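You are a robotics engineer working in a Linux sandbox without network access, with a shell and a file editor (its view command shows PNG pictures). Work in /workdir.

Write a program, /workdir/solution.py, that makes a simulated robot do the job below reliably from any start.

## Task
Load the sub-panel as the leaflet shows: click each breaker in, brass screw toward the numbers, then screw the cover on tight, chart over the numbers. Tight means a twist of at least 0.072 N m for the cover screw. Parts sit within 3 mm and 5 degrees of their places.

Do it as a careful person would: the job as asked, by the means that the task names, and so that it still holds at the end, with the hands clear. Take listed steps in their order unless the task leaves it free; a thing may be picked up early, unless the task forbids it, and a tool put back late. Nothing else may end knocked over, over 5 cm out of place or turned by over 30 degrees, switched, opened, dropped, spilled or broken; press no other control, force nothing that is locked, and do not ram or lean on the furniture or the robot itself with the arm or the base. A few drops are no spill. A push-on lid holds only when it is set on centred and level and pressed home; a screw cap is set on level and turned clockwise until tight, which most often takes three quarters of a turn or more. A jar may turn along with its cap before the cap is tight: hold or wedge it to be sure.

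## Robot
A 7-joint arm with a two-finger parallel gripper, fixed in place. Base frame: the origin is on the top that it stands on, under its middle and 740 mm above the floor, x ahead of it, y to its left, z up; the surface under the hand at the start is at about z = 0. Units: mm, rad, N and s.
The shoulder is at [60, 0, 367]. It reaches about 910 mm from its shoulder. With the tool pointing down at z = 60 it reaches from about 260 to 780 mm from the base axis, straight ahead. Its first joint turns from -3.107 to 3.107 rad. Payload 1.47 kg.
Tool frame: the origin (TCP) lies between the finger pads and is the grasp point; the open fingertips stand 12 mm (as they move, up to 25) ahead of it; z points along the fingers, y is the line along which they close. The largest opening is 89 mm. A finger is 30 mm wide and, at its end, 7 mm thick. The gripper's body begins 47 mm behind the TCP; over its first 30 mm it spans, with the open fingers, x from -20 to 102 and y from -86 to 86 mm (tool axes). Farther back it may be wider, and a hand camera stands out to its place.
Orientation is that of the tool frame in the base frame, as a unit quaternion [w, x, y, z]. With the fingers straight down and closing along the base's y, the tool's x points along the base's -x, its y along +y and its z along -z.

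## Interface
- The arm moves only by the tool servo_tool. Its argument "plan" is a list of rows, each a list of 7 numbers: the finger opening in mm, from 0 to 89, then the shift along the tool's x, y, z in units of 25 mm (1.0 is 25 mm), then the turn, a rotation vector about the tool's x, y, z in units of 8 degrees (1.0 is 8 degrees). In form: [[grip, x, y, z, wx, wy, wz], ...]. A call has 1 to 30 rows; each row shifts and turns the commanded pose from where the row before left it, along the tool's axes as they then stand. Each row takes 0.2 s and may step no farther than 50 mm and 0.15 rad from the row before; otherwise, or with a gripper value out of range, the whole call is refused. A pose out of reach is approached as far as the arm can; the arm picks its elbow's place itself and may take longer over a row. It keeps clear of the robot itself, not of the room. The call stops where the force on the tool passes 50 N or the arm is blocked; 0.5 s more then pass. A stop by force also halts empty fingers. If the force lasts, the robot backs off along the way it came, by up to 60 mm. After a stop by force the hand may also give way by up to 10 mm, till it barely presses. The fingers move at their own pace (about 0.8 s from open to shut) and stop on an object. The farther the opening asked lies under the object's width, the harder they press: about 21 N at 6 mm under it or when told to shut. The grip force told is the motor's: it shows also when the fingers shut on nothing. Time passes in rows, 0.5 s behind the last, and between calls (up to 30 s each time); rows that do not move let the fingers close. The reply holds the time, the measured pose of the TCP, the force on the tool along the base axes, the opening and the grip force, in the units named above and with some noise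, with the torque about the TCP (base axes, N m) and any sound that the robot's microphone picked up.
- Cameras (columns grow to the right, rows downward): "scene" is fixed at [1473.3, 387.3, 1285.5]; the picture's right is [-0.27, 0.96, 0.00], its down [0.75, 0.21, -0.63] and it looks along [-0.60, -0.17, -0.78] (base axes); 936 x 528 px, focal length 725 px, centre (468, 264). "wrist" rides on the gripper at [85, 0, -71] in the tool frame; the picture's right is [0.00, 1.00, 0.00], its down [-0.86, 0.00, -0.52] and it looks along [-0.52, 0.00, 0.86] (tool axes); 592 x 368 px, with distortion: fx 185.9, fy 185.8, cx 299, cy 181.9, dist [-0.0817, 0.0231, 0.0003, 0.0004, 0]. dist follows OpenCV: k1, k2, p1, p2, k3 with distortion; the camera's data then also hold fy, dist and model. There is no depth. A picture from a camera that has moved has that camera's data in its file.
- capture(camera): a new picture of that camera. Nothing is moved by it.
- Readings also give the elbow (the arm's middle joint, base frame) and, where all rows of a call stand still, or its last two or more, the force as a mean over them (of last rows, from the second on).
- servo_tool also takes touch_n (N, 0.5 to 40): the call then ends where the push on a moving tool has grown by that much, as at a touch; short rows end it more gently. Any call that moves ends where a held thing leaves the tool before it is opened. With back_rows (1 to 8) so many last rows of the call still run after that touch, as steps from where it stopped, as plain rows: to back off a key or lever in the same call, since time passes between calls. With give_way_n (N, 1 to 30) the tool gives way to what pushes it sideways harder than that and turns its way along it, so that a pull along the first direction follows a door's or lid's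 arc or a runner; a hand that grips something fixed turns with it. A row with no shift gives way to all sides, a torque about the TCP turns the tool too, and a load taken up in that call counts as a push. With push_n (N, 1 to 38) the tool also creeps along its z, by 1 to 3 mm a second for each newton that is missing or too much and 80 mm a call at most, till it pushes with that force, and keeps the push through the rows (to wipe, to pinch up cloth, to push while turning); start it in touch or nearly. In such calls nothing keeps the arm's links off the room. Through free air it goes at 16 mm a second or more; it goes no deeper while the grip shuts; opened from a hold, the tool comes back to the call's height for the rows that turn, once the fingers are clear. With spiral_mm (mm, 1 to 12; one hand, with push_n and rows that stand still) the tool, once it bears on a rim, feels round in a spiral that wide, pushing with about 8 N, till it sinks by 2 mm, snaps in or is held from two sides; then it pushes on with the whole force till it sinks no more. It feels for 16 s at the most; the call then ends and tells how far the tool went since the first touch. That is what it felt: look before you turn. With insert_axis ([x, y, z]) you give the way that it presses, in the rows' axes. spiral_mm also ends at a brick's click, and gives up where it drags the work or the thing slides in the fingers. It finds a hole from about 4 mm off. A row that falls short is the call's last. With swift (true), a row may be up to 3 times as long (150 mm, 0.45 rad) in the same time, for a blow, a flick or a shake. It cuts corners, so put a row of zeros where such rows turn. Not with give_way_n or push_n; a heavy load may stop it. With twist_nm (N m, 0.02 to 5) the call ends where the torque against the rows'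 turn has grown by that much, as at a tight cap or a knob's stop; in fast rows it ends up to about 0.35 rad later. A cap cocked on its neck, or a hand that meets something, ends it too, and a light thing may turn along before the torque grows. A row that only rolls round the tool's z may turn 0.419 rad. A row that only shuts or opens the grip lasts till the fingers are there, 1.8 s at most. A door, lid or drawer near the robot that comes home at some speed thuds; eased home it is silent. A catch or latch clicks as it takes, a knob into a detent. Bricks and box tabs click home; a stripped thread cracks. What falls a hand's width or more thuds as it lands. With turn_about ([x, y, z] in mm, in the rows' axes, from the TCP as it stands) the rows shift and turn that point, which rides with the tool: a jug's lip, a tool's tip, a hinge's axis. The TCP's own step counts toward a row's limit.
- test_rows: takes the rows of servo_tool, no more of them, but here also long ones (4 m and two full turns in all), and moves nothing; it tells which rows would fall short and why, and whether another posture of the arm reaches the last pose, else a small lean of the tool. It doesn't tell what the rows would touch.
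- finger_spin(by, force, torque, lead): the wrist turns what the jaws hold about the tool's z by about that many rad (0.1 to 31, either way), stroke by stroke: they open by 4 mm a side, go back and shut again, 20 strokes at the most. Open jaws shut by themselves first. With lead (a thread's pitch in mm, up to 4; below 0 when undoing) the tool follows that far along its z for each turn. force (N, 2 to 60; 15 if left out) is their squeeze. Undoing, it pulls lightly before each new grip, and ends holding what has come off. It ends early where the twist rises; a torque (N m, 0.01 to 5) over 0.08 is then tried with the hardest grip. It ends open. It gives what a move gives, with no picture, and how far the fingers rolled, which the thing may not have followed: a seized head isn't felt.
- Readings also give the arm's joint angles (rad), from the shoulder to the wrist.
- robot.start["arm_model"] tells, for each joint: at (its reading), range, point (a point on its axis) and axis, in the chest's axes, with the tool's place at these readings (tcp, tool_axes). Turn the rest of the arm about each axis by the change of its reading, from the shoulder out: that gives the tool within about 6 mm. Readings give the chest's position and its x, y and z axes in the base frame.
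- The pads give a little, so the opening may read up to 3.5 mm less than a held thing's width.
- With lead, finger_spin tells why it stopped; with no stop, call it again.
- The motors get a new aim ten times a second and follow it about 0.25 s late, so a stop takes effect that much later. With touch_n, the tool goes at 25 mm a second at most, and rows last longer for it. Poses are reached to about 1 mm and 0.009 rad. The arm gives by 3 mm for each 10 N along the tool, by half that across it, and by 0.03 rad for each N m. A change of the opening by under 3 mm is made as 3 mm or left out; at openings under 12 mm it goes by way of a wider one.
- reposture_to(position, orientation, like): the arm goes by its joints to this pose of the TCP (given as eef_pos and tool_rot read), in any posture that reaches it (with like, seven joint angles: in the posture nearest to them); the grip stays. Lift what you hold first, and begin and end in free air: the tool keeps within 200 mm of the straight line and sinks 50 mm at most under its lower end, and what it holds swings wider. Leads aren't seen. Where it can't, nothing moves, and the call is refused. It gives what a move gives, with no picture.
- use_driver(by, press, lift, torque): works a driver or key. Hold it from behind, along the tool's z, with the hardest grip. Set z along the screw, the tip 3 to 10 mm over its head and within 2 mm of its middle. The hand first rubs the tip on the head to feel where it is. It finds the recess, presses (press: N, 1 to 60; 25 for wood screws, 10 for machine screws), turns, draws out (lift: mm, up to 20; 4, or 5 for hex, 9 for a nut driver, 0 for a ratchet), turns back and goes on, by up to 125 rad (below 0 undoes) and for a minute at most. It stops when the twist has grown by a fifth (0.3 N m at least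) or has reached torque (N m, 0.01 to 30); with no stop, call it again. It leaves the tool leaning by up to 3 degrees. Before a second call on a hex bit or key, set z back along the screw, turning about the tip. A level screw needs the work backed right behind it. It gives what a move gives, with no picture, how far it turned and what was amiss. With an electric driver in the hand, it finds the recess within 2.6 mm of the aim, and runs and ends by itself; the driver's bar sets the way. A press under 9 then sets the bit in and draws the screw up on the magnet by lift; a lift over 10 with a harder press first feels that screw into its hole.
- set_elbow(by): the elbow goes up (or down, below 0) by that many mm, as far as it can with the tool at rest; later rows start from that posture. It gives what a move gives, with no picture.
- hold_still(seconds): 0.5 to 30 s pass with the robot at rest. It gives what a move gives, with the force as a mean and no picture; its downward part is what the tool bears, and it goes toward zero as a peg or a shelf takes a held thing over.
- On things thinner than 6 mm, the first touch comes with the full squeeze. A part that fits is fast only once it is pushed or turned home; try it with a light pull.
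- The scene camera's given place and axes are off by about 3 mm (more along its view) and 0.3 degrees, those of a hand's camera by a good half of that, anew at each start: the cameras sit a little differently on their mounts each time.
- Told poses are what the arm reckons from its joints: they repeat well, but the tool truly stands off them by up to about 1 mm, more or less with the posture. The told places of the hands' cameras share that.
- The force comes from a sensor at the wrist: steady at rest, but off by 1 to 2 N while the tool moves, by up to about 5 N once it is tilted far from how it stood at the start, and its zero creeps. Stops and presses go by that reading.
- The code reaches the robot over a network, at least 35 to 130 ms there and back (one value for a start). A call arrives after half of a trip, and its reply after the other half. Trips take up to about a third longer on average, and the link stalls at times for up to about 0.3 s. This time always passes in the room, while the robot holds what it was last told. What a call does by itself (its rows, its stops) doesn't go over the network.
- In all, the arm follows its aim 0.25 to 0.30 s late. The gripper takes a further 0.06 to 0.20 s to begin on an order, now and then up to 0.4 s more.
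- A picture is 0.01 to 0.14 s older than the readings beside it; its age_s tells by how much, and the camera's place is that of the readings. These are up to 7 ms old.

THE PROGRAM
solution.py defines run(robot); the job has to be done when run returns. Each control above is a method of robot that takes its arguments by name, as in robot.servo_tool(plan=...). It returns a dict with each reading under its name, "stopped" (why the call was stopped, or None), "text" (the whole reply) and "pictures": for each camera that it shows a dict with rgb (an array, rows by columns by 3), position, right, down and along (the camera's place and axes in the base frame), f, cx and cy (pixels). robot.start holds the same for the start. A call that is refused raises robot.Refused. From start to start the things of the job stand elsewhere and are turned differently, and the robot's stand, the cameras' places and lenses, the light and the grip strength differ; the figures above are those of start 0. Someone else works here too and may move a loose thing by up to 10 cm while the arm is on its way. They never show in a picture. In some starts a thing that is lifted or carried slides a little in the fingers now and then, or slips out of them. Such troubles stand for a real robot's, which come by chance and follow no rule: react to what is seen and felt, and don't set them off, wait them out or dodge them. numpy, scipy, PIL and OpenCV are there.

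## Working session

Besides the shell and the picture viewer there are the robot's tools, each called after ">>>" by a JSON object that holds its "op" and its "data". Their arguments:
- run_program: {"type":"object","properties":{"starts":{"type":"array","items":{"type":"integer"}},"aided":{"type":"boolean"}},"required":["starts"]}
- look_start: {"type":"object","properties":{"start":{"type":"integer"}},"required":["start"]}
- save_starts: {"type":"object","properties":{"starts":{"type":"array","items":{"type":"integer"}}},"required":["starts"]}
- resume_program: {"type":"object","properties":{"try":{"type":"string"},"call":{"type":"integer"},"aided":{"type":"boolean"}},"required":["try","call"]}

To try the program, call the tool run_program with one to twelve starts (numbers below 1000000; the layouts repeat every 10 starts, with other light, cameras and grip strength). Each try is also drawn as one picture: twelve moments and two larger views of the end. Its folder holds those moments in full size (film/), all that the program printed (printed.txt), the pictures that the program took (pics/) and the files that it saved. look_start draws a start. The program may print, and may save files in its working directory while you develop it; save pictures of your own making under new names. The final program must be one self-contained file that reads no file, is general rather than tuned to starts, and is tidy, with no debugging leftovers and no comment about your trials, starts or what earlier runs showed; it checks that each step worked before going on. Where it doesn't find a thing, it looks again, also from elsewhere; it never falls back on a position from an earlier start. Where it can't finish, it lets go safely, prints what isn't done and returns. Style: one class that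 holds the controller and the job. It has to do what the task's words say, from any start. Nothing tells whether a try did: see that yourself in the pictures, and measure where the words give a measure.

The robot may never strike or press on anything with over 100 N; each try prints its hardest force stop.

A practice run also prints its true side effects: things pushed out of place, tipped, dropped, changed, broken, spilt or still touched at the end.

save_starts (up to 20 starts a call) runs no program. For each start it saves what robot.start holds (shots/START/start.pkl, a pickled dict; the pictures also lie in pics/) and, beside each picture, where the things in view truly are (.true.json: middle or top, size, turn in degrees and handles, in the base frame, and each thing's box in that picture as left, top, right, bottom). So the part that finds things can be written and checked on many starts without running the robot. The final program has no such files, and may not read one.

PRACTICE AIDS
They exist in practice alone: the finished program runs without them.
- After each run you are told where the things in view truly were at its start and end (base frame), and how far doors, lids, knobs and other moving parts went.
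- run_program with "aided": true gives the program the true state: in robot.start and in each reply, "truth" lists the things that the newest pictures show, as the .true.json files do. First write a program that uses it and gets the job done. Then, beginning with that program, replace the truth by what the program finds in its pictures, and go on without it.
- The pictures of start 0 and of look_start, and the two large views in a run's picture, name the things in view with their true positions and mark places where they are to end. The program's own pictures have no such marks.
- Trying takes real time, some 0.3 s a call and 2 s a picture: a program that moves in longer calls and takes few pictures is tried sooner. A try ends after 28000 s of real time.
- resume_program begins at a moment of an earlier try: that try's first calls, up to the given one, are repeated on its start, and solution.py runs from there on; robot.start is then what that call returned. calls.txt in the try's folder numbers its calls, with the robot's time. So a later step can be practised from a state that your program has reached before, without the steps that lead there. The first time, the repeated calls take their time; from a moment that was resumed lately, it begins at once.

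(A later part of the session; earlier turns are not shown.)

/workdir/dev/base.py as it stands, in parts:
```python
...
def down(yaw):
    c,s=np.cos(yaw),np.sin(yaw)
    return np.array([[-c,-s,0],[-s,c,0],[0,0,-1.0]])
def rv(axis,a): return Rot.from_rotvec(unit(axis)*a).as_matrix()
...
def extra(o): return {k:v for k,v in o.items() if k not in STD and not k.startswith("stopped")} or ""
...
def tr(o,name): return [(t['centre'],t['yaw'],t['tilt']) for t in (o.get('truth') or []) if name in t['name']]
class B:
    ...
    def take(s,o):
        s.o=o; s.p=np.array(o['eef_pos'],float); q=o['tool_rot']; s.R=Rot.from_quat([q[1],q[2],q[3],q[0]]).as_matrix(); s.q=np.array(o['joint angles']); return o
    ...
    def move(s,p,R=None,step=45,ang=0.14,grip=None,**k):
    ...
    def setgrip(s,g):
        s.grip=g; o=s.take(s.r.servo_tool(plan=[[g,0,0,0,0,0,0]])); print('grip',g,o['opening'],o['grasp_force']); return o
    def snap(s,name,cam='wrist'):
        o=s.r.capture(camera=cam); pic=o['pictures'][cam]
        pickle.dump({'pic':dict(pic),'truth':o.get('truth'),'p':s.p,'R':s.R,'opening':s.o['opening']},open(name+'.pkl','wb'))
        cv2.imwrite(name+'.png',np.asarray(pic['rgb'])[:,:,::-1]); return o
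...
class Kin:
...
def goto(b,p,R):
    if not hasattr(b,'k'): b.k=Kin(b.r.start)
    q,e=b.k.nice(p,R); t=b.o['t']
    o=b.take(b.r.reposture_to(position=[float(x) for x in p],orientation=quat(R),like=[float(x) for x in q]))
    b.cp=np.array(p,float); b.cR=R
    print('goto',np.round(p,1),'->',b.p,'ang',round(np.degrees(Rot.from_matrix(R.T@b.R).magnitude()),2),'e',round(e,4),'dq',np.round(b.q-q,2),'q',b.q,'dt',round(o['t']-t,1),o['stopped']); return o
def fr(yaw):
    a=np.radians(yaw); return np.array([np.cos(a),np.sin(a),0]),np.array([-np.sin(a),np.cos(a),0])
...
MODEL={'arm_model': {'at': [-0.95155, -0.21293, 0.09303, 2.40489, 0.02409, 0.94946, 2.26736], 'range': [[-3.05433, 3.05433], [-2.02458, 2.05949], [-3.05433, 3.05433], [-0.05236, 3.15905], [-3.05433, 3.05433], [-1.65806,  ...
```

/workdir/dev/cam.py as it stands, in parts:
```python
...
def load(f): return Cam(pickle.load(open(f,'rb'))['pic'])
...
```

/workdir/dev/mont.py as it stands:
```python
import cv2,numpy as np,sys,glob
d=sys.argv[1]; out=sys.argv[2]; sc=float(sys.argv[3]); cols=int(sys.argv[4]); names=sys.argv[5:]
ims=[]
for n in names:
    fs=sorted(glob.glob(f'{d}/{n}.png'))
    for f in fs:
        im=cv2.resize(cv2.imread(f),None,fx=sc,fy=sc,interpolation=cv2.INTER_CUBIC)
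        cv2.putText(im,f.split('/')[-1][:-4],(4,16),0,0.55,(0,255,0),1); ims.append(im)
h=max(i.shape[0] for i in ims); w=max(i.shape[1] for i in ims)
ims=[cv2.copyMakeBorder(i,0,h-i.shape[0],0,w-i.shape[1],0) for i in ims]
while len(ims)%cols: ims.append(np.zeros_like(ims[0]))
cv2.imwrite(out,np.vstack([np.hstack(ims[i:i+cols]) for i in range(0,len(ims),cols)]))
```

>>> {"op": "resume_program", "data": {"try": "011_start0", "call": 79, "aided": true}}

```text
start 0: the program ran to its end; ended at 328 s after 8 calls; force stops 0; side effects: none; picture: runs/012_start0/film.png
truly, at the start (base frame, mm): grey sub-panel middle [605.0, 89.0, 33.0], turned 45.0 degrees; sub-panel cover middle [741.0, 437.0, 29.0], turned 119.0 degrees; twenty amp breaker middle [294.0, -316.0, 12.0], turned -46.0 degrees; ground fault breaker middle [362.0, -12.0, 12.0], turned 56.0 degrees; ground fault breaker middle [339.0, 141.0, 12.0], turned 40.0 degrees; fifteen amp breaker middle [460.0, 206.0, 12.0], turned 157.0 degrees; twenty amp breaker middle [530.0, -163.0, 12.0], turned 58.0 degrees; fifteen amp breaker middle [357.0, -209.0, 12.0], turned -41.0 degrees; ground fault breaker middle [185.0, -74.0, 37.0], turned -30.0 degrees; fifteen amp breaker middle [268.0, 62.0, 12.0], turned 53.0 degrees; twenty amp breaker middle [463.0, -264.0, 12.0], turned 166.0 degrees; fifteen amp breaker middle [343.0, -111.0, 37.0], turned 43.0 degrees; cover screw middle [436.0, -345.0, 4.0], turned -75.0 degrees; cover screw middle [408.0, 82.0, 4.0], turned 0.0 degrees
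truly, at the end (base frame, mm): grey sub-panel middle [605.0, 89.0, 33.0], turned 45.0 degrees; sub-panel cover middle [741.0, 437.0, 29.0], turned 119.0 degrees; twenty amp breaker middle [294.0, -316.0, 12.0], turned -46.0 degrees; ground fault breaker middle [362.0, -12.0, 12.0], turned 56.0 degrees; ground fault breaker middle [339.0, 141.0, 12.0], turned 40.0 degrees; fifteen amp breaker middle [460.0, 206.0, 12.0], turned 157.0 degrees; twenty amp breaker middle [530.0, -163.0, 12.0], turned 58.0 degrees; fifteen amp breaker middle [357.0, -209.0, 12.0], turned -41.0 degrees; ground fault breaker middle [185.0, -74.0, 37.0], turned -30.0 degrees; fifteen amp breaker middle [268.0, 62.0, 12.0], turned 53.0 degrees; twenty amp breaker middle [463.0, -264.0, 12.0], turned 166.0 degrees; fifteen amp breaker middle [578.0, 62.0, 53.0], turned 45.0 degrees; cover screw middle [540.0, 154.0, 63.0], turned -14.0 degrees; cross screwdriver middle [727.0, -30.0, 15.0], turned 51.0 degrees; leaflet middle [277.0, 314.0, 133.0], turned 43.0 degrees
move [539.2 153.2  92. ] -> [539.1 153.1  91.3] ang 0.0 F [-0.3, -0.3, 0.2] T [0.05, -0.04, -0.02] o 15.4 0.1 
{'by': 20, 'force': 15, 'torque': 0.075, 'lead': 0.8} | t: 281.2 | eef_pos: [539.3, 153.5, 92.4] | ft_force: [-0.3, -0.2, 0.0] | mean force: [-0.1, -0.17, 0.13] | torque: [0.03, -0.04, -0.01] | opening: 14.7 | grasp_force: 0.0 | fingers rolled: 0.942 | strokes: 4 | stopped: the twist at the wrist rose to the torque asked for
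[([540.0, 154.0, 63.0], -9.0, 0), ([408.0, 82.0, 4.0], 0.0, 79)]
{'by': 6, 'force': 15, 'torque': 0.1, 'lead': 0.8} | t: 304.5 | eef_pos: [539.7, 153.5, 93.4] | ft_force: [0.0, 0.0, -0.3] | mean force: [-0.22, -0.15, -0.33] | torque: [-0.01, -0.01, -0.01] | opening: 14.7 | grasp_force: 0.0 | fingers rolled: 6.004 | strokes: 3
[([540.0, 154.0, 63.0], -14.0, 0)]
{'by': 3, 'force': 30, 'torque': 0.15, 'lead': 0.8} | t: 326.8 | eef_pos: [538.8, 153.5, 93.4] | ft_force: [0.2, 0.0, -0.2] | mean force: [0.0, -0.24, -0.19] | torque: [0.01, 0.03, 0.0] | opening: 14.7 | grasp_force: 0.0 | fingers rolled: 3.002 | strokes: 3
[([540.0, 154.0, 63.0], -14.0, 0)]
move [538.8 153.5 143.4] -> [538.7 154.1 144.5] ang 0.0 F [-0.1, -0.2, -0.2] T [0.03, 0.0, -0.01] o 14.7 0.1
```

```bash
cd /workdir && cat dev/base.py > solution.py && cat >> solution.py <<'EOF'
def run(robot):
    b=B(robot); r=np.radians; b.k=Kin(MODEL); b.grip=15
    b.move(np.r_[b.p[:2],93.3]); b.move(b.cp,rv(Z,0.8)@b.cR)
    def tz(n=6):
        v=[b.take(robot.servo_tool(plan=[[b.grip,0,0,0,0,0,0]]))['torque'][2] for i in range(n)]; return round(np.mean(v),3),round(np.std(v),3)
    print('zero',tz(),b.p); b.setgrip(0); print(tz())
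    for i in range(16):
        o=b.take(robot.servo_tool(plan=[[0,0,0,0,0,0,(2 if i<2 else 0.6)]])); t=tz(4)
        print(i,round(np.degrees(np.arctan2(b.R[1,0],b.R[0,0])),1),t,b.p,b.o['opening'],b.o['grasp_force'],tr(robot.capture(camera='wrist'),'cover screw')[0],extra(o))
EOF
```

```text
(no output)
```

>>> {"op": "resume_program", "data": {"try": "011_start0", "call": 79, "aided": true}}

```text
start 0: the program ran to its end; ended at 328 s after 111 calls; force stops 0; side effects: subpanel screw0 is still touched; picture: runs/013_start0/film.png
truly, at the start (base frame, mm): grey sub-panel middle [605.0, 89.0, 33.0], turned 45.0 degrees; sub-panel cover middle [741.0, 437.0, 29.0], turned 119.0 degrees; twenty amp breaker middle [294.0, -316.0, 12.0], turned -46.0 degrees; ground fault breaker middle [362.0, -12.0, 12.0], turned 56.0 degrees; ground fault breaker middle [339.0, 141.0, 12.0], turned 40.0 degrees; fifteen amp breaker middle [460.0, 206.0, 12.0], turned 157.0 degrees; twenty amp breaker middle [530.0, -163.0, 12.0], turned 58.0 degrees; fifteen amp breaker middle [357.0, -209.0, 12.0], turned -41.0 degrees; ground fault breaker middle [185.0, -74.0, 37.0], turned -30.0 degrees; fifteen amp breaker middle [268.0, 62.0, 12.0], turned 53.0 degrees; twenty amp breaker middle [463.0, -264.0, 12.0], turned 166.0 degrees; fifteen amp breaker middle [343.0, -111.0, 37.0], turned 43.0 degrees; cover screw middle [436.0, -345.0, 4.0], turned -75.0 degrees; cover screw middle [408.0, 82.0, 4.0], turned 0.0 degrees
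truly, at the end (base frame, mm): grey sub-panel middle [605.0, 89.0, 33.0], turned 45.0 degrees; sub-panel cover middle [741.0, 437.0, 29.0], turned 119.0 degrees; twenty amp breaker middle [294.0, -316.0, 12.0], turned -46.0 degrees; ground fault breaker middle [362.0, -12.0, 12.0], turned 56.0 degrees; ground fault breaker middle [339.0, 141.0, 12.0], turned 40.0 degrees; fifteen amp breaker middle [460.0, 206.0, 12.0], turned 157.0 degrees; twenty amp breaker middle [530.0, -163.0, 12.0], turned 58.0 degrees; fifteen amp breaker middle [357.0, -209.0, 12.0], turned -41.0 degrees; ground fault breaker middle [185.0, -74.0, 37.0], turned -30.0 degrees; twenty amp breaker middle [463.0, -264.0, 12.0], turned 166.0 degrees; fifteen amp breaker middle [578.0, 62.0, 53.0], turned 45.0 degrees; cover screw middle [540.0, 154.0, 63.0], turned -13.0 degrees; cross screwdriver middle [727.0, -30.0, 15.0], turned 51.0 degrees; leaflet middle [277.0, 314.0, 133.0], turned 43.0 degrees
move [539.4 153.3  93.3] -> [539.  152.8  92.8] ang 0.0 F [-0.3, -0.1, -0.2] T [0.03, -0.02, -0.02] o 15.4 0.0 
move [539.4 153.3  93.3] -> [539.  153.6  93.6] ang 0.3 F [-0.1, -0.1, -0.1] T [0.03, -0.02, -0.01] o 15.4 0.1 
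zero (np.float64(-0.01), np.float64(0.0)) [538.8 153.5  93.4]
grip 0 9.0 20.9
(np.float64(-0.005), np.float64(0.005))
0 80.3 (np.float64(-0.01), np.float64(0.007)) [539.3 153.6  93.3] 9.0 20.2 ([540.0, 154.0, 63.0], 25.0, 0) 
1 64.5 (np.float64(-0.01), np.float64(0.007)) [539.3 153.5  93.2] 9.0 21.2 ([540.0, 154.0, 63.0], 8.0, 0) 
2 59.8 (np.float64(-0.008), np.float64(0.004)) [539.3 153.4  93.2] 9.0 21.0 ([540.0, 154.0, 63.0], -1.0, 0) 
3 55.0 (np.float64(-0.02), np.float64(0.012)) [539.2 153.4  93.1] 9.0 21.0 ([540.0, 154.0, 63.0], -8.0, 0) 
4 50.1 (np.float64(-0.01), np.float64(0.024)) [539.2 153.4  93.1] 9.0 21.3 ([540.0, 154.0, 63.0], -11.0, 0) 
5 45.4 (np.float64(-0.018), np.float64(0.023)) [539.2 153.4  93.2] 9.0 20.7 ([540.0, 154.0, 63.0], -13.0, 0) 
6 40.4 (np.float64(0.045), np.float64(0.018)) [539.1 153.3  93.2] 9.0 20.6 ([540.0, 154.0, 63.0], -13.0, 0) 
7 35.6 (np.float64(-0.008), np.float64(0.033)) [539.1 153.3  93.2] 9.0 20.8 ([540.0, 154.0, 63.0], -13.0, 0) 
8 30.9 (np.float64(0.002), np.float64(0.004)) [539.  153.3  93.3] 9.0 21.0 ([540.0, 154.0, 63.0], -13.0, 0) 
9 26.2 (np.float64(-0.05), np.float64(0.019)) [539.1 153.3  93.3] 9.0 20.4 ([540.0, 154.0, 63.0], -13.0, 0) 
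10 21.3 (np.float64(-0.065), np.float64(0.005)) [539.  153.3  93.3] 9.0 20.7 ([540.0, 154.0, 63.0], -13.0, 0) 
11 16.3 (np.float64(-0.04), np.float64(0.0)) [538.9 153.3  93.3] 9.0 21.3 ([540.0, 154.0, 63.0], -13.0, 0) 
12 11.7 (np.float64(-0.015), np.float64(0.021)) [539.  153.4  93.3] 9.0 20.8 ([540.0, 154.0, 63.0], -13.0, 0) 
13 7.2 (np.float64(0.01), np.float64(0.034)) [539.  153.4  93.2] 9.0 20.4 ([540.0, 154.0, 63.0], -13.0, 0) 
14 2.1 (np.float64(0.003), np.float64(0.036)) [539.1 153.4  93.1] 9.0 21.1 ([540.0, 154.0, 63.0], -13.0, 0) 
15 -2.6 (np.float64(0.008), np.float64(0.04)) [539.  153.5  93.1] 9.0 21.3 ([540.0, 154.0, 63.0], -13.0, 0)
```

```bash
cd /workdir && cat dev/base.py > solution.py && cat >> solution.py <<'EOF'
def run(robot):
    b=B(robot); r=np.radians; b.k=Kin(MODEL); b.grip=15
    b.move(np.r_[b.p[:2],92.0]); b.move(b.cp,rv(Z,1.5)@b.cR)
    b.setgrip(0)
    def rep(n,o): print(n,round(np.degrees(np.arctan2(b.R[1,0],b.R[0,0])),1),o['torque'],o['ft_force'],b.p,tr(robot.capture(camera='wrist'),'cover screw')[0],(o['stopped'] or '')[:30],extra(o))
    o=b.take(robot.servo_tool(plan=[[0,0,0,0,0,0,0.5]]*8)); rep(0,o)
    for t in (0.02,0.02,0.03,0.03,0.04,0.05,0.06,0.07,0.08,0.09,0.1,0.12,0.15):
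        o=b.take(robot.servo_tool(plan=[[0,0,0,0,0,0,0.06]]*30,twist_nm=t)); rep(t,o)
        robot.servo_tool(plan=[[14,0,0,0,0,0,0]]);robot.servo_tool(plan=[[0,0,0,0,0,0,0]]); o=b.take(robot.hold_still(seconds=0.5)); rep('   regrip',o)
EOF
```

```text
(no output)
```

>>> {"op": "resume_program", "data": {"try": "011_start0", "call": 79, "aided": true}}

```text
start 0: the program ran to its end; ended at 376 s after 83 calls; force stops 0; side effects: subpanel is still touched; subpanel screw0 is still touched; picture: runs/014_start0/film.png
truly, at the start (base frame, mm): grey sub-panel middle [605.0, 89.0, 33.0], turned 45.0 degrees; sub-panel cover middle [741.0, 437.0, 29.0], turned 119.0 degrees; twenty amp breaker middle [294.0, -316.0, 12.0], turned -46.0 degrees; ground fault breaker middle [362.0, -12.0, 12.0], turned 56.0 degrees; ground fault breaker middle [339.0, 141.0, 12.0], turned 40.0 degrees; fifteen amp breaker middle [460.0, 206.0, 12.0], turned 157.0 degrees; twenty amp breaker middle [530.0, -163.0, 12.0], turned 58.0 degrees; fifteen amp breaker middle [357.0, -209.0, 12.0], turned -41.0 degrees; ground fault breaker middle [185.0, -74.0, 37.0], turned -30.0 degrees; fifteen amp breaker middle [268.0, 62.0, 12.0], turned 53.0 degrees; twenty amp breaker middle [463.0, -264.0, 12.0], turned 166.0 degrees; fifteen amp breaker middle [343.0, -111.0, 37.0], turned 43.0 degrees; cover screw middle [436.0, -345.0, 4.0], turned -75.0 degrees; cover screw middle [408.0, 82.0, 4.0], turned 0.0 degrees
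truly, at the end (base frame, mm): grey sub-panel middle [605.0, 89.0, 33.0], turned 45.0 degrees; sub-panel cover middle [741.0, 437.0, 29.0], turned 119.0 degrees; twenty amp breaker middle [294.0, -316.0, 12.0], turned -46.0 degrees; ground fault breaker middle [362.0, -12.0, 12.0], turned 56.0 degrees; ground fault breaker middle [339.0, 141.0, 12.0], turned 40.0 degrees; fifteen amp breaker middle [460.0, 206.0, 12.0], turned 157.0 degrees; twenty amp breaker middle [530.0, -163.0, 12.0], turned 58.0 degrees; fifteen amp breaker middle [357.0, -209.0, 12.0], turned -41.0 degrees; ground fault breaker middle [185.0, -74.0, 37.0], turned -30.0 degrees; fifteen amp breaker middle [268.0, 62.0, 12.0], turned 53.0 degrees; twenty amp breaker middle [463.0, -264.0, 12.0], turned 166.0 degrees; fifteen amp breaker middle [578.0, 62.0, 53.0], turned 45.0 degrees; cover screw middle [540.0, 154.0, 63.0], turned -13.0 degrees; cross screwdriver middle [727.0, -30.0, 15.0], turned 51.0 degrees; leaflet middle [277.0, 314.0, 133.0], turned 43.0 degrees
540.0, 154.0, 63.0], -12.0, 0) stopped in row 3: the torque g 
   regrip 89.4 [0.01, 0.03, -0.02] [0.0, 0.1, -0.2] [539.7 153.6  91.2] ([540.0, 154.0, 63.0], -12.0, 0)  {'mean force': [-0.1, -0.09, -0.3]}
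0.04 89.0 [0.02, 0.0, -0.06] [-0.1, 0.1, -0.3] [539.7 153.6  91.1] ([540.0, 154.0, 63.0], -12.0, 0) stopped in row 3: the torque g 
   regrip 89.1 [-0.05, 0.06, 0.03] [0.0, 0.4, 0.0] [539.7 153.5  91.2] ([540.0, 154.0, 63.0], -12.0, 0)  {'mean force': [0.1, 0.16, -0.03]}
0.05 74.9 [0.0, -0.03, -0.02] [0.0, 0.0, -0.1] [539.8 153.5  91. ] ([540.0, 154.0, 63.0], -12.0, 0)  
   regrip 74.8 [0.03, 0.0, -0.02] [0.2, -0.2, -0.4] [539.5 153.6  91.2] ([540.0, 154.0, 63.0], -12.0, 0)  {'mean force': [0.2, -0.18, -0.51]}
0.06 63.3 [0.05, 0.01, -0.01] [0.2, -0.4, 0.0] [539.6 153.6  91. ] ([540.0, 154.0, 63.0], -12.0, 0) stopped in row 24: the torque  
   regrip 63.3 [0.05, -0.01, -0.07] [0.1, -0.1, 0.0] [539.6 153.6  91.1] ([540.0, 154.0, 63.0], -12.0, 0)  {'mean force': [0.0, -0.32, -0.05]}
0.07 49.1 [0.04, -0.03, 0.02] [-0.1, -0.2, 0.1] [539.8 153.5  91. ] ([540.0, 154.0, 63.0], -12.0, 0)  
   regrip 49.3 [0.06, -0.02, 0.06] [0.6, -0.7, -0.4] [539.8 153.5  91.1] ([540.0, 154.0, 63.0], -12.0, 0)  {'mean force': [0.41, -0.7, -0.34]}
0.08 34.8 [-0.02, 0.03, -0.05] [0.5, 0.2, 0.0] [539.8 153.4  91. ] ([540.0, 154.0, 63.0], -12.0, 0)  
   regrip 34.8 [0.01, 0.01, 0.04] [0.9, -1.0, -0.4] [539.8 153.4  91.1] ([540.0, 154.0, 63.0], -12.0, 0)  {'mean force': [0.69, -0.99, -0.26]}
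0.09 23.7 [0.02, 0.06, -0.01] [0.5, -0.1, 0.3] [539.9 153.3  91. ] ([540.0, 154.0, 63.0], -12.0, 0) stopped in row 25: the torque  
   regrip 23.7 [0.05, -0.04, -0.06] [-0.2, -0.8, -0.2] [539.9 153.3  91.1] ([540.0, 154.0, 63.0], -12.0, 0)  {'mean force': [-0.18, -0.69, -0.09]}
0.1 9.5 [0.07, 0.01, 0.01] [0.1, -0.6, 0.1] [539.9 153.3  91. ] ([540.0, 154.0, 63.0], -13.0, 0)  
   regrip 9.4 [0.0, 0.04, -0.05] [0.4, -1.0, 0.0] [539.8 153.3  91.1] ([540.0, 154.0, 63.0], -13.0, 0)  {'mean force': [0.07, -0.56, 0.08]}
0.12 -5.0 [0.02, -0.03, 0.05] [0.0, -0.1, 0.1] [540.  153.3  91. ] ([540.0, 154.0, 63.0], -13.0, 0)  
   regrip -5.0 [0.05, -0.02, 0.05] [-0.3, -0.3, 0.0] [540.  153.3  91.1] ([540.0, 154.0, 63.0], -13.0, 0)  {'mean force': [-0.18, -0.28, -0.02]}
0.15 -19.3 [-0.03, 0.0, 0.04] [1.2, -2.9, -0.1] [540.2 153.1  91. ] ([540.0, 154.0, 63.0], -13.0, 0)  
   regrip -19.3 [0.0, 0.03, -0.03] [-0.3, -2.1, -0.1] [540.  153.3  91.2] ([540.0, 154.0, 63.0], -13.0, 0)  {'mean force': [-0.51, -1.86, -0.1]}
```

```bash
cd /workdir && cat runs/014_start0/printed.txt | cut -c1-200
```

```text
move [539.4 153.3  92. ] -> [539.3 153.2  91.4] ang 0.0 F [-0.2, -0.2, 0.3] T [0.05, -0.04, -0.02] o 15.4 0.0 
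move [539.4 153.3  92. ] -> [539.4 153.1  91.4] ang 0.27 F [-0.1, -0.4, 0.0] T [0.06, -0.02, -0.01] o 15.4 0.1 
grip 0 9.0 21.0
0 104.5 [0.04, -0.07, -0.01] [0.6, -0.1, -3.0] [539.6 153.4  91.2] ([540.0, 154.0, 63.0], 4.0, 0)  
0.02 93.5 [-0.03, 0.0, -0.01] [-1.1, 0.2, 0.1] [539.6 153.6  91.2] ([540.0, 154.0, 63.0], -9.0, 0) stopped in row 24: the torque  
   regrip 93.5 [-0.03, 0.05, -0.04] [-0.7, 0.1, 2.4] [539.6 153.5  91.1] ([540.0, 154.0, 63.0], -9.0, 0)  {'mean force': [-0.86, -0.04, 2.55]}
0.02 90.3 [0.0, -0.03, -0.06] [0.1, 0.0, 0.4] [539.7 153.5  91.1] ([540.0, 154.0, 63.0], -12.0, 0) stopped in row 9: the torque g 
   regrip 90.3 [0.03, -0.02, -0.06] [-0.3, 0.0, -0.3] [539.7 153.5  91.2] ([540.0, 154.0, 63.0], -12.0, 0)  {'mean force': [-0.1, 0.07, -0.25]}
0.03 89.8 [0.02, -0.04, -0.06] [-0.3, 0.1, -0.2] [539.7 153.5  91.2] ([540.0, 154.0, 63.0], -12.0, 0) stopped in row 2: the torque g 
   regrip 89.8 [0.07, -0.01, 0.05] [-0.2, -0.2, -0.3] [539.7 153.6  91.2] ([540.0, 154.0, 63.0], -12.0, 0)  {'mean force': [-0.28, -0.21, -0.37]}
0.03 89.4 [0.03, 0.01, 0.05] [0.1, 0.0, -0.2] [539.7 153.5  91.2] ([540.0, 154.0, 63.0], -12.0, 0) stopped in row 3: the torque g 
   regrip 89.4 [0.01, 0.03, -0.02] [0.0, 0.1, -0.2] [539.7 153.6  91.2] ([540.0, 154.0, 63.0], -12.0, 0)  {'mean force': [-0.1, -0.09, -0.3]}
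0.04 89.0 [0.02, 0.0, -0.06] [-0.1, 0.1, -0.3] [539.7 153.6  91.1] ([540.0, 154.0, 63.0], -12.0, 0) stopped in row 3: the torque g 
   regrip 89.1 [-0.05, 0.06, 0.03] [0.0, 0.4, 0.0] [539.7 153.5  91.2] ([540.0, 154.0, 63.0], -12.0, 0)  {'mean force': [0.1, 0.16, -0.03]}
0.05 74.9 [0.0, -0.03, -0.02] [0.0, 0.0, -0.1] [539.8 153.5  91. ] ([540.0, 154.0, 63.0], -12.0, 0)  
   regrip 74.8 [0.03, 0.0, -0.02] [0.2, -0.2, -0.4] [539.5 153.6  91.2] ([540.0, 154.0, 63.0], -12.0, 0)  {'mean force': [0.2, -0.18, -0.51]}
0.06 63.3 [0.05, 0.01, -0.01] [0.2, -0.4, 0.0] [539.6 153.6  91. ] ([540.0, 154.0, 63.0], -12.0, 0) stopped in row 24: the torque  
   regrip 63.3 [0.05, -0.01, -0.07] [0.1, -0.1, 0.0] [539.6 153.6  91.1] ([540.0, 154.0, 63.0], -12.0, 0)  {'mean force': [0.0, -0.32, -0.05]}
0.07 49.1 [0.04, -0.03, 0.02] [-0.1, -0.2, 0.1] [539.8 153.5  91. ] ([540.0, 154.0, 63.0], -12.0, 0)  
   regrip 49.3 [0.06, -0.02, 0.06] [0.6, -0.7, -0.4] [539.8 153.5  91.1] ([540.0, 154.0, 63.0], -12.0, 0)  {'mean force': [0.41, -0.7, -0.34]}
0.08 34.8 [-0.02, 0.03, -0.05] [0.5, 0.2, 0.0] [539.8 153.4  91. ] ([540.0, 154.0, 63.0], -12.0, 0)  
   regrip 34.8 [0.01, 0.01, 0.04] [0.9, -1.0, -0.4] [539.8 153.4  91.1] ([540.0, 154.0, 63.0], -12.0, 0)  {'mean force': [0.69, -0.99, -0.26]}
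0.09 23.7 [0.02, 0.06, -0.01] [0.5, -0.1, 0.3] [539.9 153.3  91. ] ([540.0, 154.0, 63.0], -12.0, 0) stopped in row 25: the torque  
   regrip 23.7 [0.05, -0.04, -0.06] [-0.2, -0.8, -0.2] [539.9 153.3  91.1] ([540.0, 154.0, 63.0], -12.0, 0)  {'mean force': [-0.18, -0.69, -0.09]}
0.1 9.5 [0.07, 0.01, 0.01] [0.1, -0.6, 0.1] [539.9 153.3  91. ] ([540.0, 154.0, 63.0], -13.0, 0)  
   regrip 9.4 [0.0, 0.04, -0.05] [0.4, -1.0, 0.0] [539.8 153.3  91.1] ([540.0, 154.0, 63.0], -13.0, 0)  {'mean force': [0.07, -0.56, 0.08]}
0.12 -5.0 [0.02, -0.03, 0.05] [0.0, -0.1, 0.1] [540.  153.3  91. ] ([540.0, 154.0, 63.0], -13.0, 0)  
   regrip -5.0 [0.05, -0.02, 0.05] [-0.3, -0.3, 0.0] [540.  153.3  91.1] ([540.0, 154.0, 63.0], -13.0, 0)  {'mean force': [-0.18, -0.28, -0.02]}
0.15 -19.3 [-0.03, 0.0, 0.04] [1.2, -2.9, -0.1] [540.2 153.1  91. ] ([540.0, 154.0, 63.0], -13.0, 0)  
   regrip -19.3 [0.0, 0.03, -0.03] [-0.3, -2.1, -0.1] [540.  153.3  91.2] ([540.0, 154.0, 63.0], -13.0, 0)  {'mean force': [-0.51, -1.86, -0.1]}
```

```bash
cd /workdir && python - <<'EOF'
import json,glob,numpy as np
for s in range(10):
    T={}
    for f in glob.glob(f'shots/{s}/pics/*.true.json'):
        for t in json.load(open(f))['things']: T[(t['name'],tuple(t['centre']))]=t
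    for t in T.values():
        if 'driver' in t['name']:
            c=np.array(t['centre']); h=np.array(t['handles'][0]); u=(c-h)[:2]; u/=np.linalg.norm(u)
            print(s,t['centre'],t['size'],t['yaw'],t['tilt'],'handle',h,'r',round(np.hypot(h[0]-60,h[1])),'az',round(np.degrees(np.arctan2(h[1],h[0]-60))),'tipdir',round(np.degrees(np.arctan2(u[1],u[0]))))
        if 'grey' in t['name']: print('   panel',t['centre'],t['yaw'])
EOF
python - <<'EOF'
import cv2,numpy as np
ims=[cv2.resize(cv2.imread(f'/workdir/shots/{s}/pics/000_scene.png'),(640,361),interpolation=cv2.INTER_AREA) for s in range(1,10)]
cv2.imwrite('/workdir/v/a.png',np.vstack([np.hstack(ims[i:i+3]) for i in (0,3,6)]))
EOF
python dev/mont.py runs/004_start0 v/b.png 2 1 drv0
```

```text
   panel [605.0, 89.0, 33.0] 45.0
   panel [576.0, 122.0, 33.0] 45.0
1 [661.0, -36.0, 15.0] [204.0, 34.0, 31.0] 42.0 0 handle [618. -74.  15.] r 563 az -8 tipdir 41
   panel [534.0, -184.0, 33.0] 95.0
   panel [605.0, 18.0, 33.0] 45.0
   panel [573.0, 119.0, 33.0] 44.0
   panel [605.0, 18.0, 33.0] 45.0
   panel [603.0, 31.0, 33.0] 43.0
   panel [600.0, 30.0, 33.0] 42.0
7 [673.0, -111.0, 15.0] [204.0, 34.0, 31.0] 42.0 0 handle [ 631. -149.   15.] r 590 az -15 tipdir 42
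   panel [614.0, 119.0, 33.0] -44.0
   panel [534.0, 88.0, 33.0] 45.0
9 [659.0, -26.0, 15.0] [204.0, 34.0, 31.0] 53.0 0 handle [625. -71.  15.] r 569 az -7 tipdir 53
```

View /workdir/v/a.png

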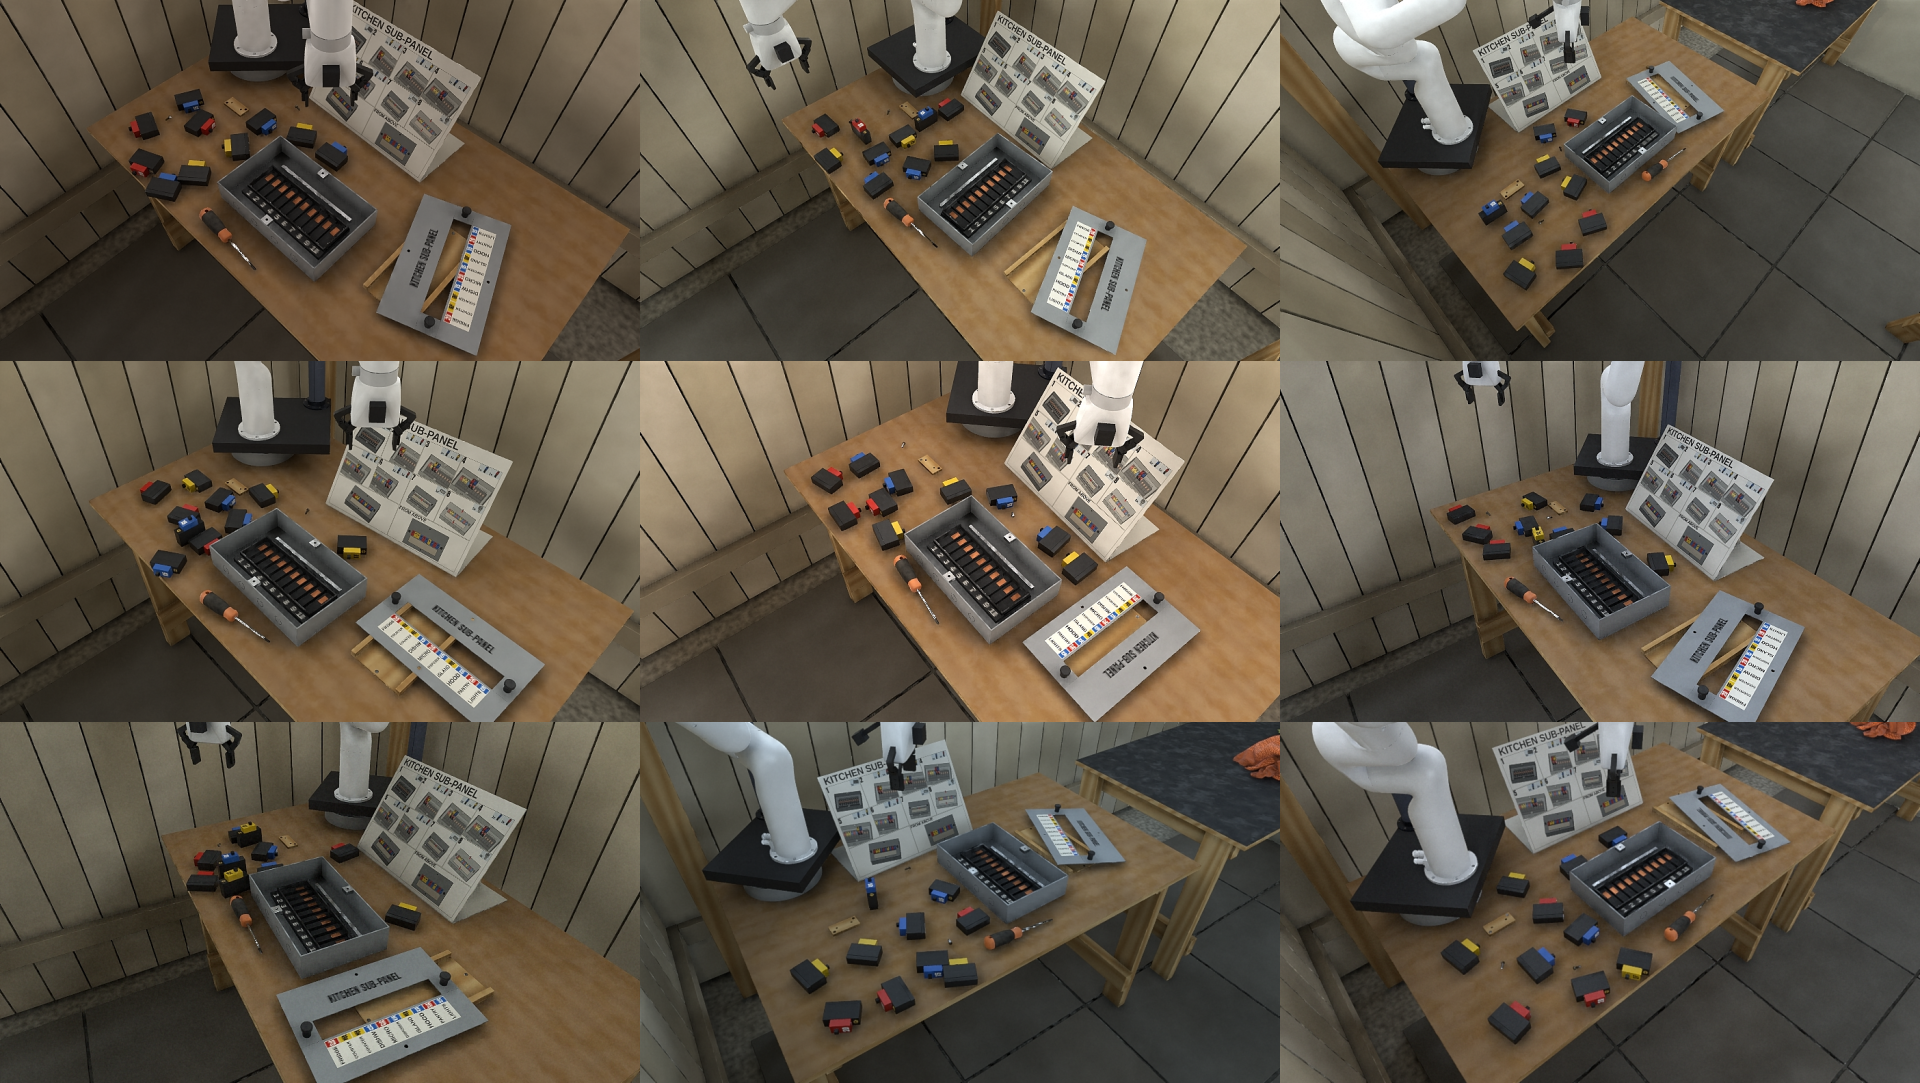

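View /workdir/v/b.png

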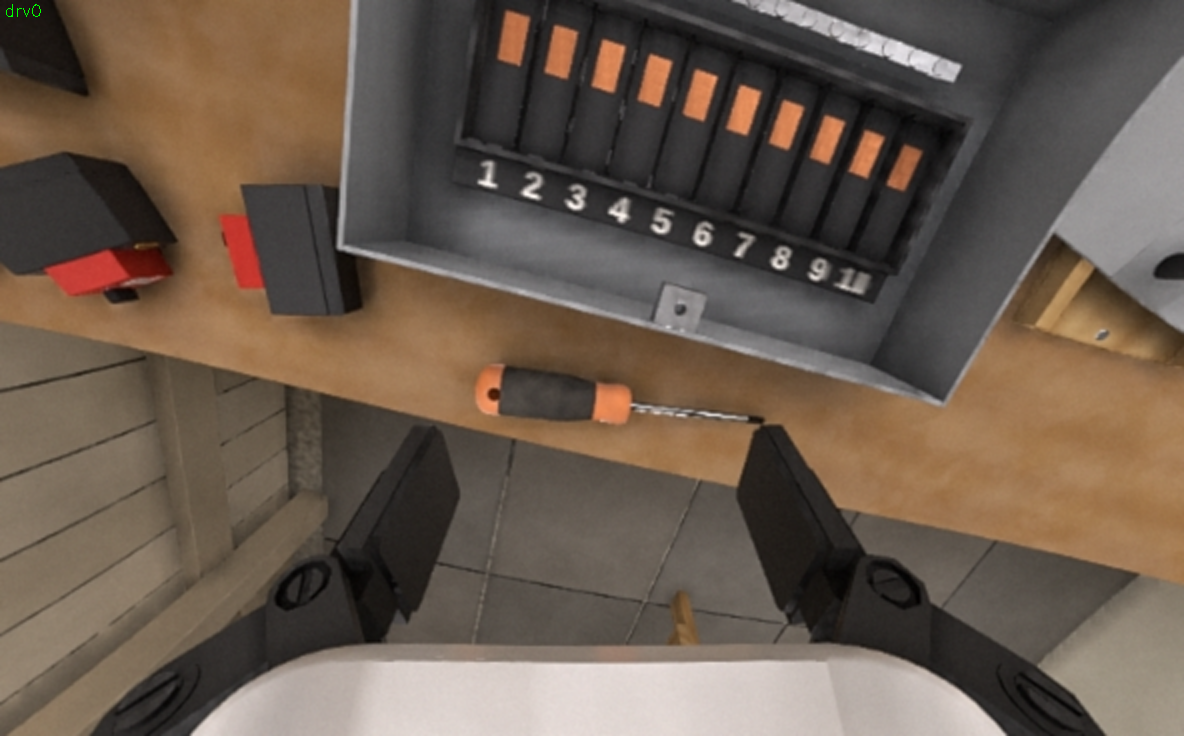

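```bash
cd /workdir && cat dev/base.py > solution.py && cat >> solution.py <<'EOF'
def run(robot):
    b=B(robot); r=np.radians; b.k=Kin(MODEL); b.grip=15
    b.move(b.cp+Z*150); b.setgrip(50)
    u,v=fr(51); h=np.array([692,-74,15.])
    goto(b,h+Z*150+u*30,down(r(141))); b.snap('d0');
    b.move(h+Z*60+u*0); b.snap('d1'); b.move(h+Z*60+u*140); b.snap('d2'); b.move(h+Z*150)
    a=r(60); zt=u*np.sin(a)-Z*np.cos(a); xt=u*np.cos(a)+Z*np.sin(a); R=np.c_[xt,np.cross(zt,xt),zt]
    p=np.r_[h[:2],26.]-u*8
    goto(b,p+Z*130,R); b.snap('d3'); b.move(p+Z*40); b.snap('d4'); b.move(p,step=4,touch_n=4); b.snap('d5'); b.setgrip(0); b.snap('d6'); pg=b.p.copy(); Rg=b.R.copy()
    b.move(p+Z*150); o=b.snap('d7'); print([t for t in o['truth'] if 'driver' in t['name']])
    tl=Rg.T@(np.array([727,-30,15.])+u*102-pg); al=Rg.T@u; print(tl,al)
    S=np.array([539.5,153.5,72.])
    R2=down(r(200))@rv([0,1,0],np.arctan2(-al[0],al[2])); print(R2@al)
    b.move(p+Z*320)
    goto(b,S+Z*90-R2@tl,R2); b.move(S+Z*30-R2@tl); o=b.snap('d8'); print([t for t in o['truth'] if 'driver' in t['name']]); b.move(S+Z*10-R2@tl); b.snap('d9')
EOF
```

```text
(no output)
```

>>> {"op": "resume_program", "data": {"try": "011_start0", "call": 79, "aided": true}}

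```text
start 0: the program ran to its end; ended at 283 s after 25 calls; force stops 0; side effects: subpanel driver is still touched; picture: runs/015_start0/film.png
truly, at the start (base frame, mm): grey sub-panel middle [605.0, 89.0, 33.0], turned 45.0 degrees; sub-panel cover middle [741.0, 437.0, 29.0], turned 119.0 degrees; twenty amp breaker middle [294.0, -316.0, 12.0], turned -46.0 degrees; ground fault breaker middle [362.0, -12.0, 12.0], turned 56.0 degrees; ground fault breaker middle [339.0, 141.0, 12.0], turned 40.0 degrees; fifteen amp breaker middle [460.0, 206.0, 12.0], turned 157.0 degrees; twenty amp breaker middle [530.0, -163.0, 12.0], turned 58.0 degrees; fifteen amp breaker middle [357.0, -209.0, 12.0], turned -41.0 degrees; ground fault breaker middle [185.0, -74.0, 37.0], turned -30.0 degrees; fifteen amp breaker middle [268.0, 62.0, 12.0], turned 53.0 degrees; twenty amp breaker middle [463.0, -264.0, 12.0], turned 166.0 degrees; fifteen amp breaker middle [343.0, -111.0, 37.0], turned 43.0 degrees; cover screw middle [436.0, -345.0, 4.0], turned -75.0 degrees; cover screw middle [408.0, 82.0, 4.0], turned 0.0 degrees
truly, at the end (base frame, mm): grey sub-panel middle [605.0, 89.0, 33.0], turned 45.0 degrees; sub-panel cover middle [741.0, 437.0, 29.0], turned 119.0 degrees; twenty amp breaker middle [294.0, -316.0, 12.0], turned -46.0 degrees; ground fault breaker middle [362.0, -12.0, 12.0], turned 56.0 degrees; ground fault breaker middle [339.0, 141.0, 12.0], turned 40.0 degrees; fifteen amp breaker middle [460.0, 206.0, 12.0], turned 157.0 degrees; twenty amp breaker middle [530.0, -163.0, 12.0], turned 58.0 degrees; fifteen amp breaker middle [357.0, -209.0, 12.0], turned -41.0 degrees; ground fault breaker middle [185.0,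 -74.0, 37.0], turned -30.0 degrees; fifteen amp breaker middle [268.0, 62.0, 12.0], turned 53.0 degrees; twenty amp breaker middle [463.0, -264.0, 12.0], turned 166.0 degrees; fifteen amp breaker middle [578.0, 62.0, 53.0], turned 45.0 degrees; cover screw middle [540.0, 154.0, 63.0], turned 39.0 degrees; cover screw middle [408.0, 82.0, 4.0], turned 0.0 degrees; cross screwdriver middle [540.0, 154.0, 184.0], turned 36.0 degrees; leaflet middle [277.0, 314.0, 133.0], turned 43.0 degrees
move [539.4 153.3 241.4] -> [538.9 152.5 241.8] ang 0.16 F [0.2, -0.1, -0.6] T [0.02, 0.03, -0.01] o 15.4 0.0 
grip 50 49.9 0.0
goto [710.9 -50.7 165. ] -> [710.6 -50.9 164.4] ang 0.16 e 0.0 dq [ 0.   -0.   -0.    0.    0.01  0.   -0.  ] q [-0.077  0.803 -0.003  1.342  0.005  0.997  0.599] dt 4.6 None
move [692. -74.  75.] -> [691.7 -73.9  74.6] ang 0.26 F [-0.2, -0.4, -0.2] T [0.06, -0.02, -0.01] o 49.9 0.0 
move [780.1  34.8  75. ] -> [780.6  34.8  75.1] ang 0.11 F [-0.3, 0.3, -0.3] T [-0.02, -0.03, -0.02] o 49.9 0.1 
move [692. -74. 165.] -> [692.4 -73.9 164.7] ang 0.16 F [-0.2, -0.2, -0.3] T [0.04, -0.03, -0.02] o 49.9 0.0 
goto [687.  -80.2 156. ] -> [687.  -79.7 154.7] ang 0.23 e 0.0 dq [-0.01  0.    0.01 -0.   -0.01 -0.01  0.  ] q [-0.4    0.737  0.014  1.749  1.433  0.984 -2.361] dt 4.1 None
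move [687.  -80.2  66. ] -> [687.1 -79.8  66.5] ang 0.14 F [-0.9, -0.7, 1.2] T [-0.06, 0.04, -0.06] o 49.9 0.0 
move [687.  -80.2  26. ] -> [687.  -80.   25.7] ang 0.14 F [-0.5, -0.3, 1.1] T [-0.06, 0.06, -0.04] o 49.9 0.1 
grip 0 33.3 20.8
move [687.  -80.2 176. ] -> [686.9 -80.9 176. ] ang 0.09 F [-0.5, -0.6, 0.5] T [-0.12, 0.11, -0.02] o 33.3 20.9 
[{'name': 'cross screwdriver', 'centre': [727.0, -31.0, 165.0], 'size': [204.0, 34.0, 31.0], 'yaw': 51.0, 'tilt': 0, 'foot_top_z': [150.0, 181.0], 'handles': [[692.0, -75.0, 165.0]]}]
[ 73.10439962  -0.58188967 149.49109338] [ 4.97730756e-01 -4.40933504e-04  8.67331482e-01]
[-1.50808140e-04  4.14341960e-04 -9.99999903e-01]
move [687.  -80.2 346. ] -> [686.2 -80.6 346. ] ang 0.09 F [-0.9, -0.5, 0.3] T [-0.1, 0.05, -0.07] o 33.3 20.4 
goto [550.  156.7 328. ] -> [550.4 156.8 327.9] ang 0.24 e 0.0013 dq [ 0. -0. -0.  0. -0. -0. -0.] q [ 0.319  0.656 -0.002  1.101 -0.017  1.902 -0.033] dt 3.3 None
move [550.  156.7 268. ] -> [549.9 156.9 268.4] ang 0.28 F [0.8, 0.0, -0.5] T [0.01, 0.06, -0.03] o 33.3 20.2 
[{'name': 'cross screwdriver', 'centre': [540.0, 154.0, 205.0], 'size': [204.0, 34.0, 31.0], 'yaw': 34.0, 'tilt': 90, 'foot_top_z': [102.0, 307.0], 'handles': [[540.0, 153.0, 261.0]]}]
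move [550.  156.7 248. ] -> [550.  156.8 248.4] ang 0.28 F [1.0, 0.3, -0.9] T [-0.04, 0.11, -0.01] o 33.3 21.1
```

```bash
cd /workdir && cat runs/015_start0/printed.txt | cut -c1-250; python dev/mont.py runs/015_start0 v/a.png 1.05 3 d1 d2 d3 d4 d5 d6 d7 d8 d9
```

```text
move [539.4 153.3 241.4] -> [538.9 152.5 241.8] ang 0.16 F [0.2, -0.1, -0.6] T [0.02, 0.03, -0.01] o 15.4 0.0 
grip 50 49.9 0.0
goto [710.9 -50.7 165. ] -> [710.6 -50.9 164.4] ang 0.16 e 0.0 dq [ 0.   -0.   -0.    0.    0.01  0.   -0.  ] q [-0.077  0.803 -0.003  1.342  0.005  0.997  0.599] dt 4.6 None
move [692. -74.  75.] -> [691.7 -73.9  74.6] ang 0.26 F [-0.2, -0.4, -0.2] T [0.06, -0.02, -0.01] o 49.9 0.0 
move [780.1  34.8  75. ] -> [780.6  34.8  75.1] ang 0.11 F [-0.3, 0.3, -0.3] T [-0.02, -0.03, -0.02] o 49.9 0.1 
move [692. -74. 165.] -> [692.4 -73.9 164.7] ang 0.16 F [-0.2, -0.2, -0.3] T [0.04, -0.03, -0.02] o 49.9 0.0 
goto [687.  -80.2 156. ] -> [687.  -79.7 154.7] ang 0.23 e 0.0 dq [-0.01  0.    0.01 -0.   -0.01 -0.01  0.  ] q [-0.4    0.737  0.014  1.749  1.433  0.984 -2.361] dt 4.1 None
move [687.  -80.2  66. ] -> [687.1 -79.8  66.5] ang 0.14 F [-0.9, -0.7, 1.2] T [-0.06, 0.04, -0.06] o 49.9 0.0 
move [687.  -80.2  26. ] -> [687.  -80.   25.7] ang 0.14 F [-0.5, -0.3, 1.1] T [-0.06, 0.06, -0.04] o 49.9 0.1 
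grip 0 33.3 20.8
move [687.  -80.2 176. ] -> [686.9 -80.9 176. ] ang 0.09 F [-0.5, -0.6, 0.5] T [-0.12, 0.11, -0.02] o 33.3 20.9 
[{'name': 'cross screwdriver', 'centre': [727.0, -31.0, 165.0], 'size': [204.0, 34.0, 31.0], 'yaw': 51.0, 'tilt': 0, 'foot_top_z': [150.0, 181.0], 'handles': [[692.0, -75.0, 165.0]]}]
[ 73.10439962  -0.58188967 149.49109338] [ 4.97730756e-01 -4.40933504e-04  8.67331482e-01]
[-1.50808140e-04  4.14341960e-04 -9.99999903e-01]
move [687.  -80.2 346. ] -> [686.2 -80.6 346. ] ang 0.09 F [-0.9, -0.5, 0.3] T [-0.1, 0.05, -0.07] o 33.3 20.4 
goto [550.  156.7 328. ] -> [550.4 156.8 327.9] ang 0.24 e 0.0013 dq [ 0. -0. -0.  0. -0. -0. -0.] q [ 0.319  0.656 -0.002  1.101 -0.017  1.902 -0.033] dt 3.3 None
move [550.  156.7 268. ] -> [549.9 156.9 268.4] ang 0.28 F [0.8, 0.0, -0.5] T [0.01, 0.06, -0.03] o 33.3 20.2 
[{'name': 'cross screwdriver', 'centre': [540.0, 154.0, 205.0], 'size': [204.0, 34.0, 31.0], 'yaw': 34.0, 'tilt': 90, 'foot_top_z': [102.0, 307.0], 'handles': [[540.0, 153.0, 261.0]]}]
move [550.  156.7 248. ] -> [550.  156.8 248.4] ang 0.28 F [1.0, 0.3, -0.9] T [-0.04, 0.11, -0.01] o 33.3 21.1 
```

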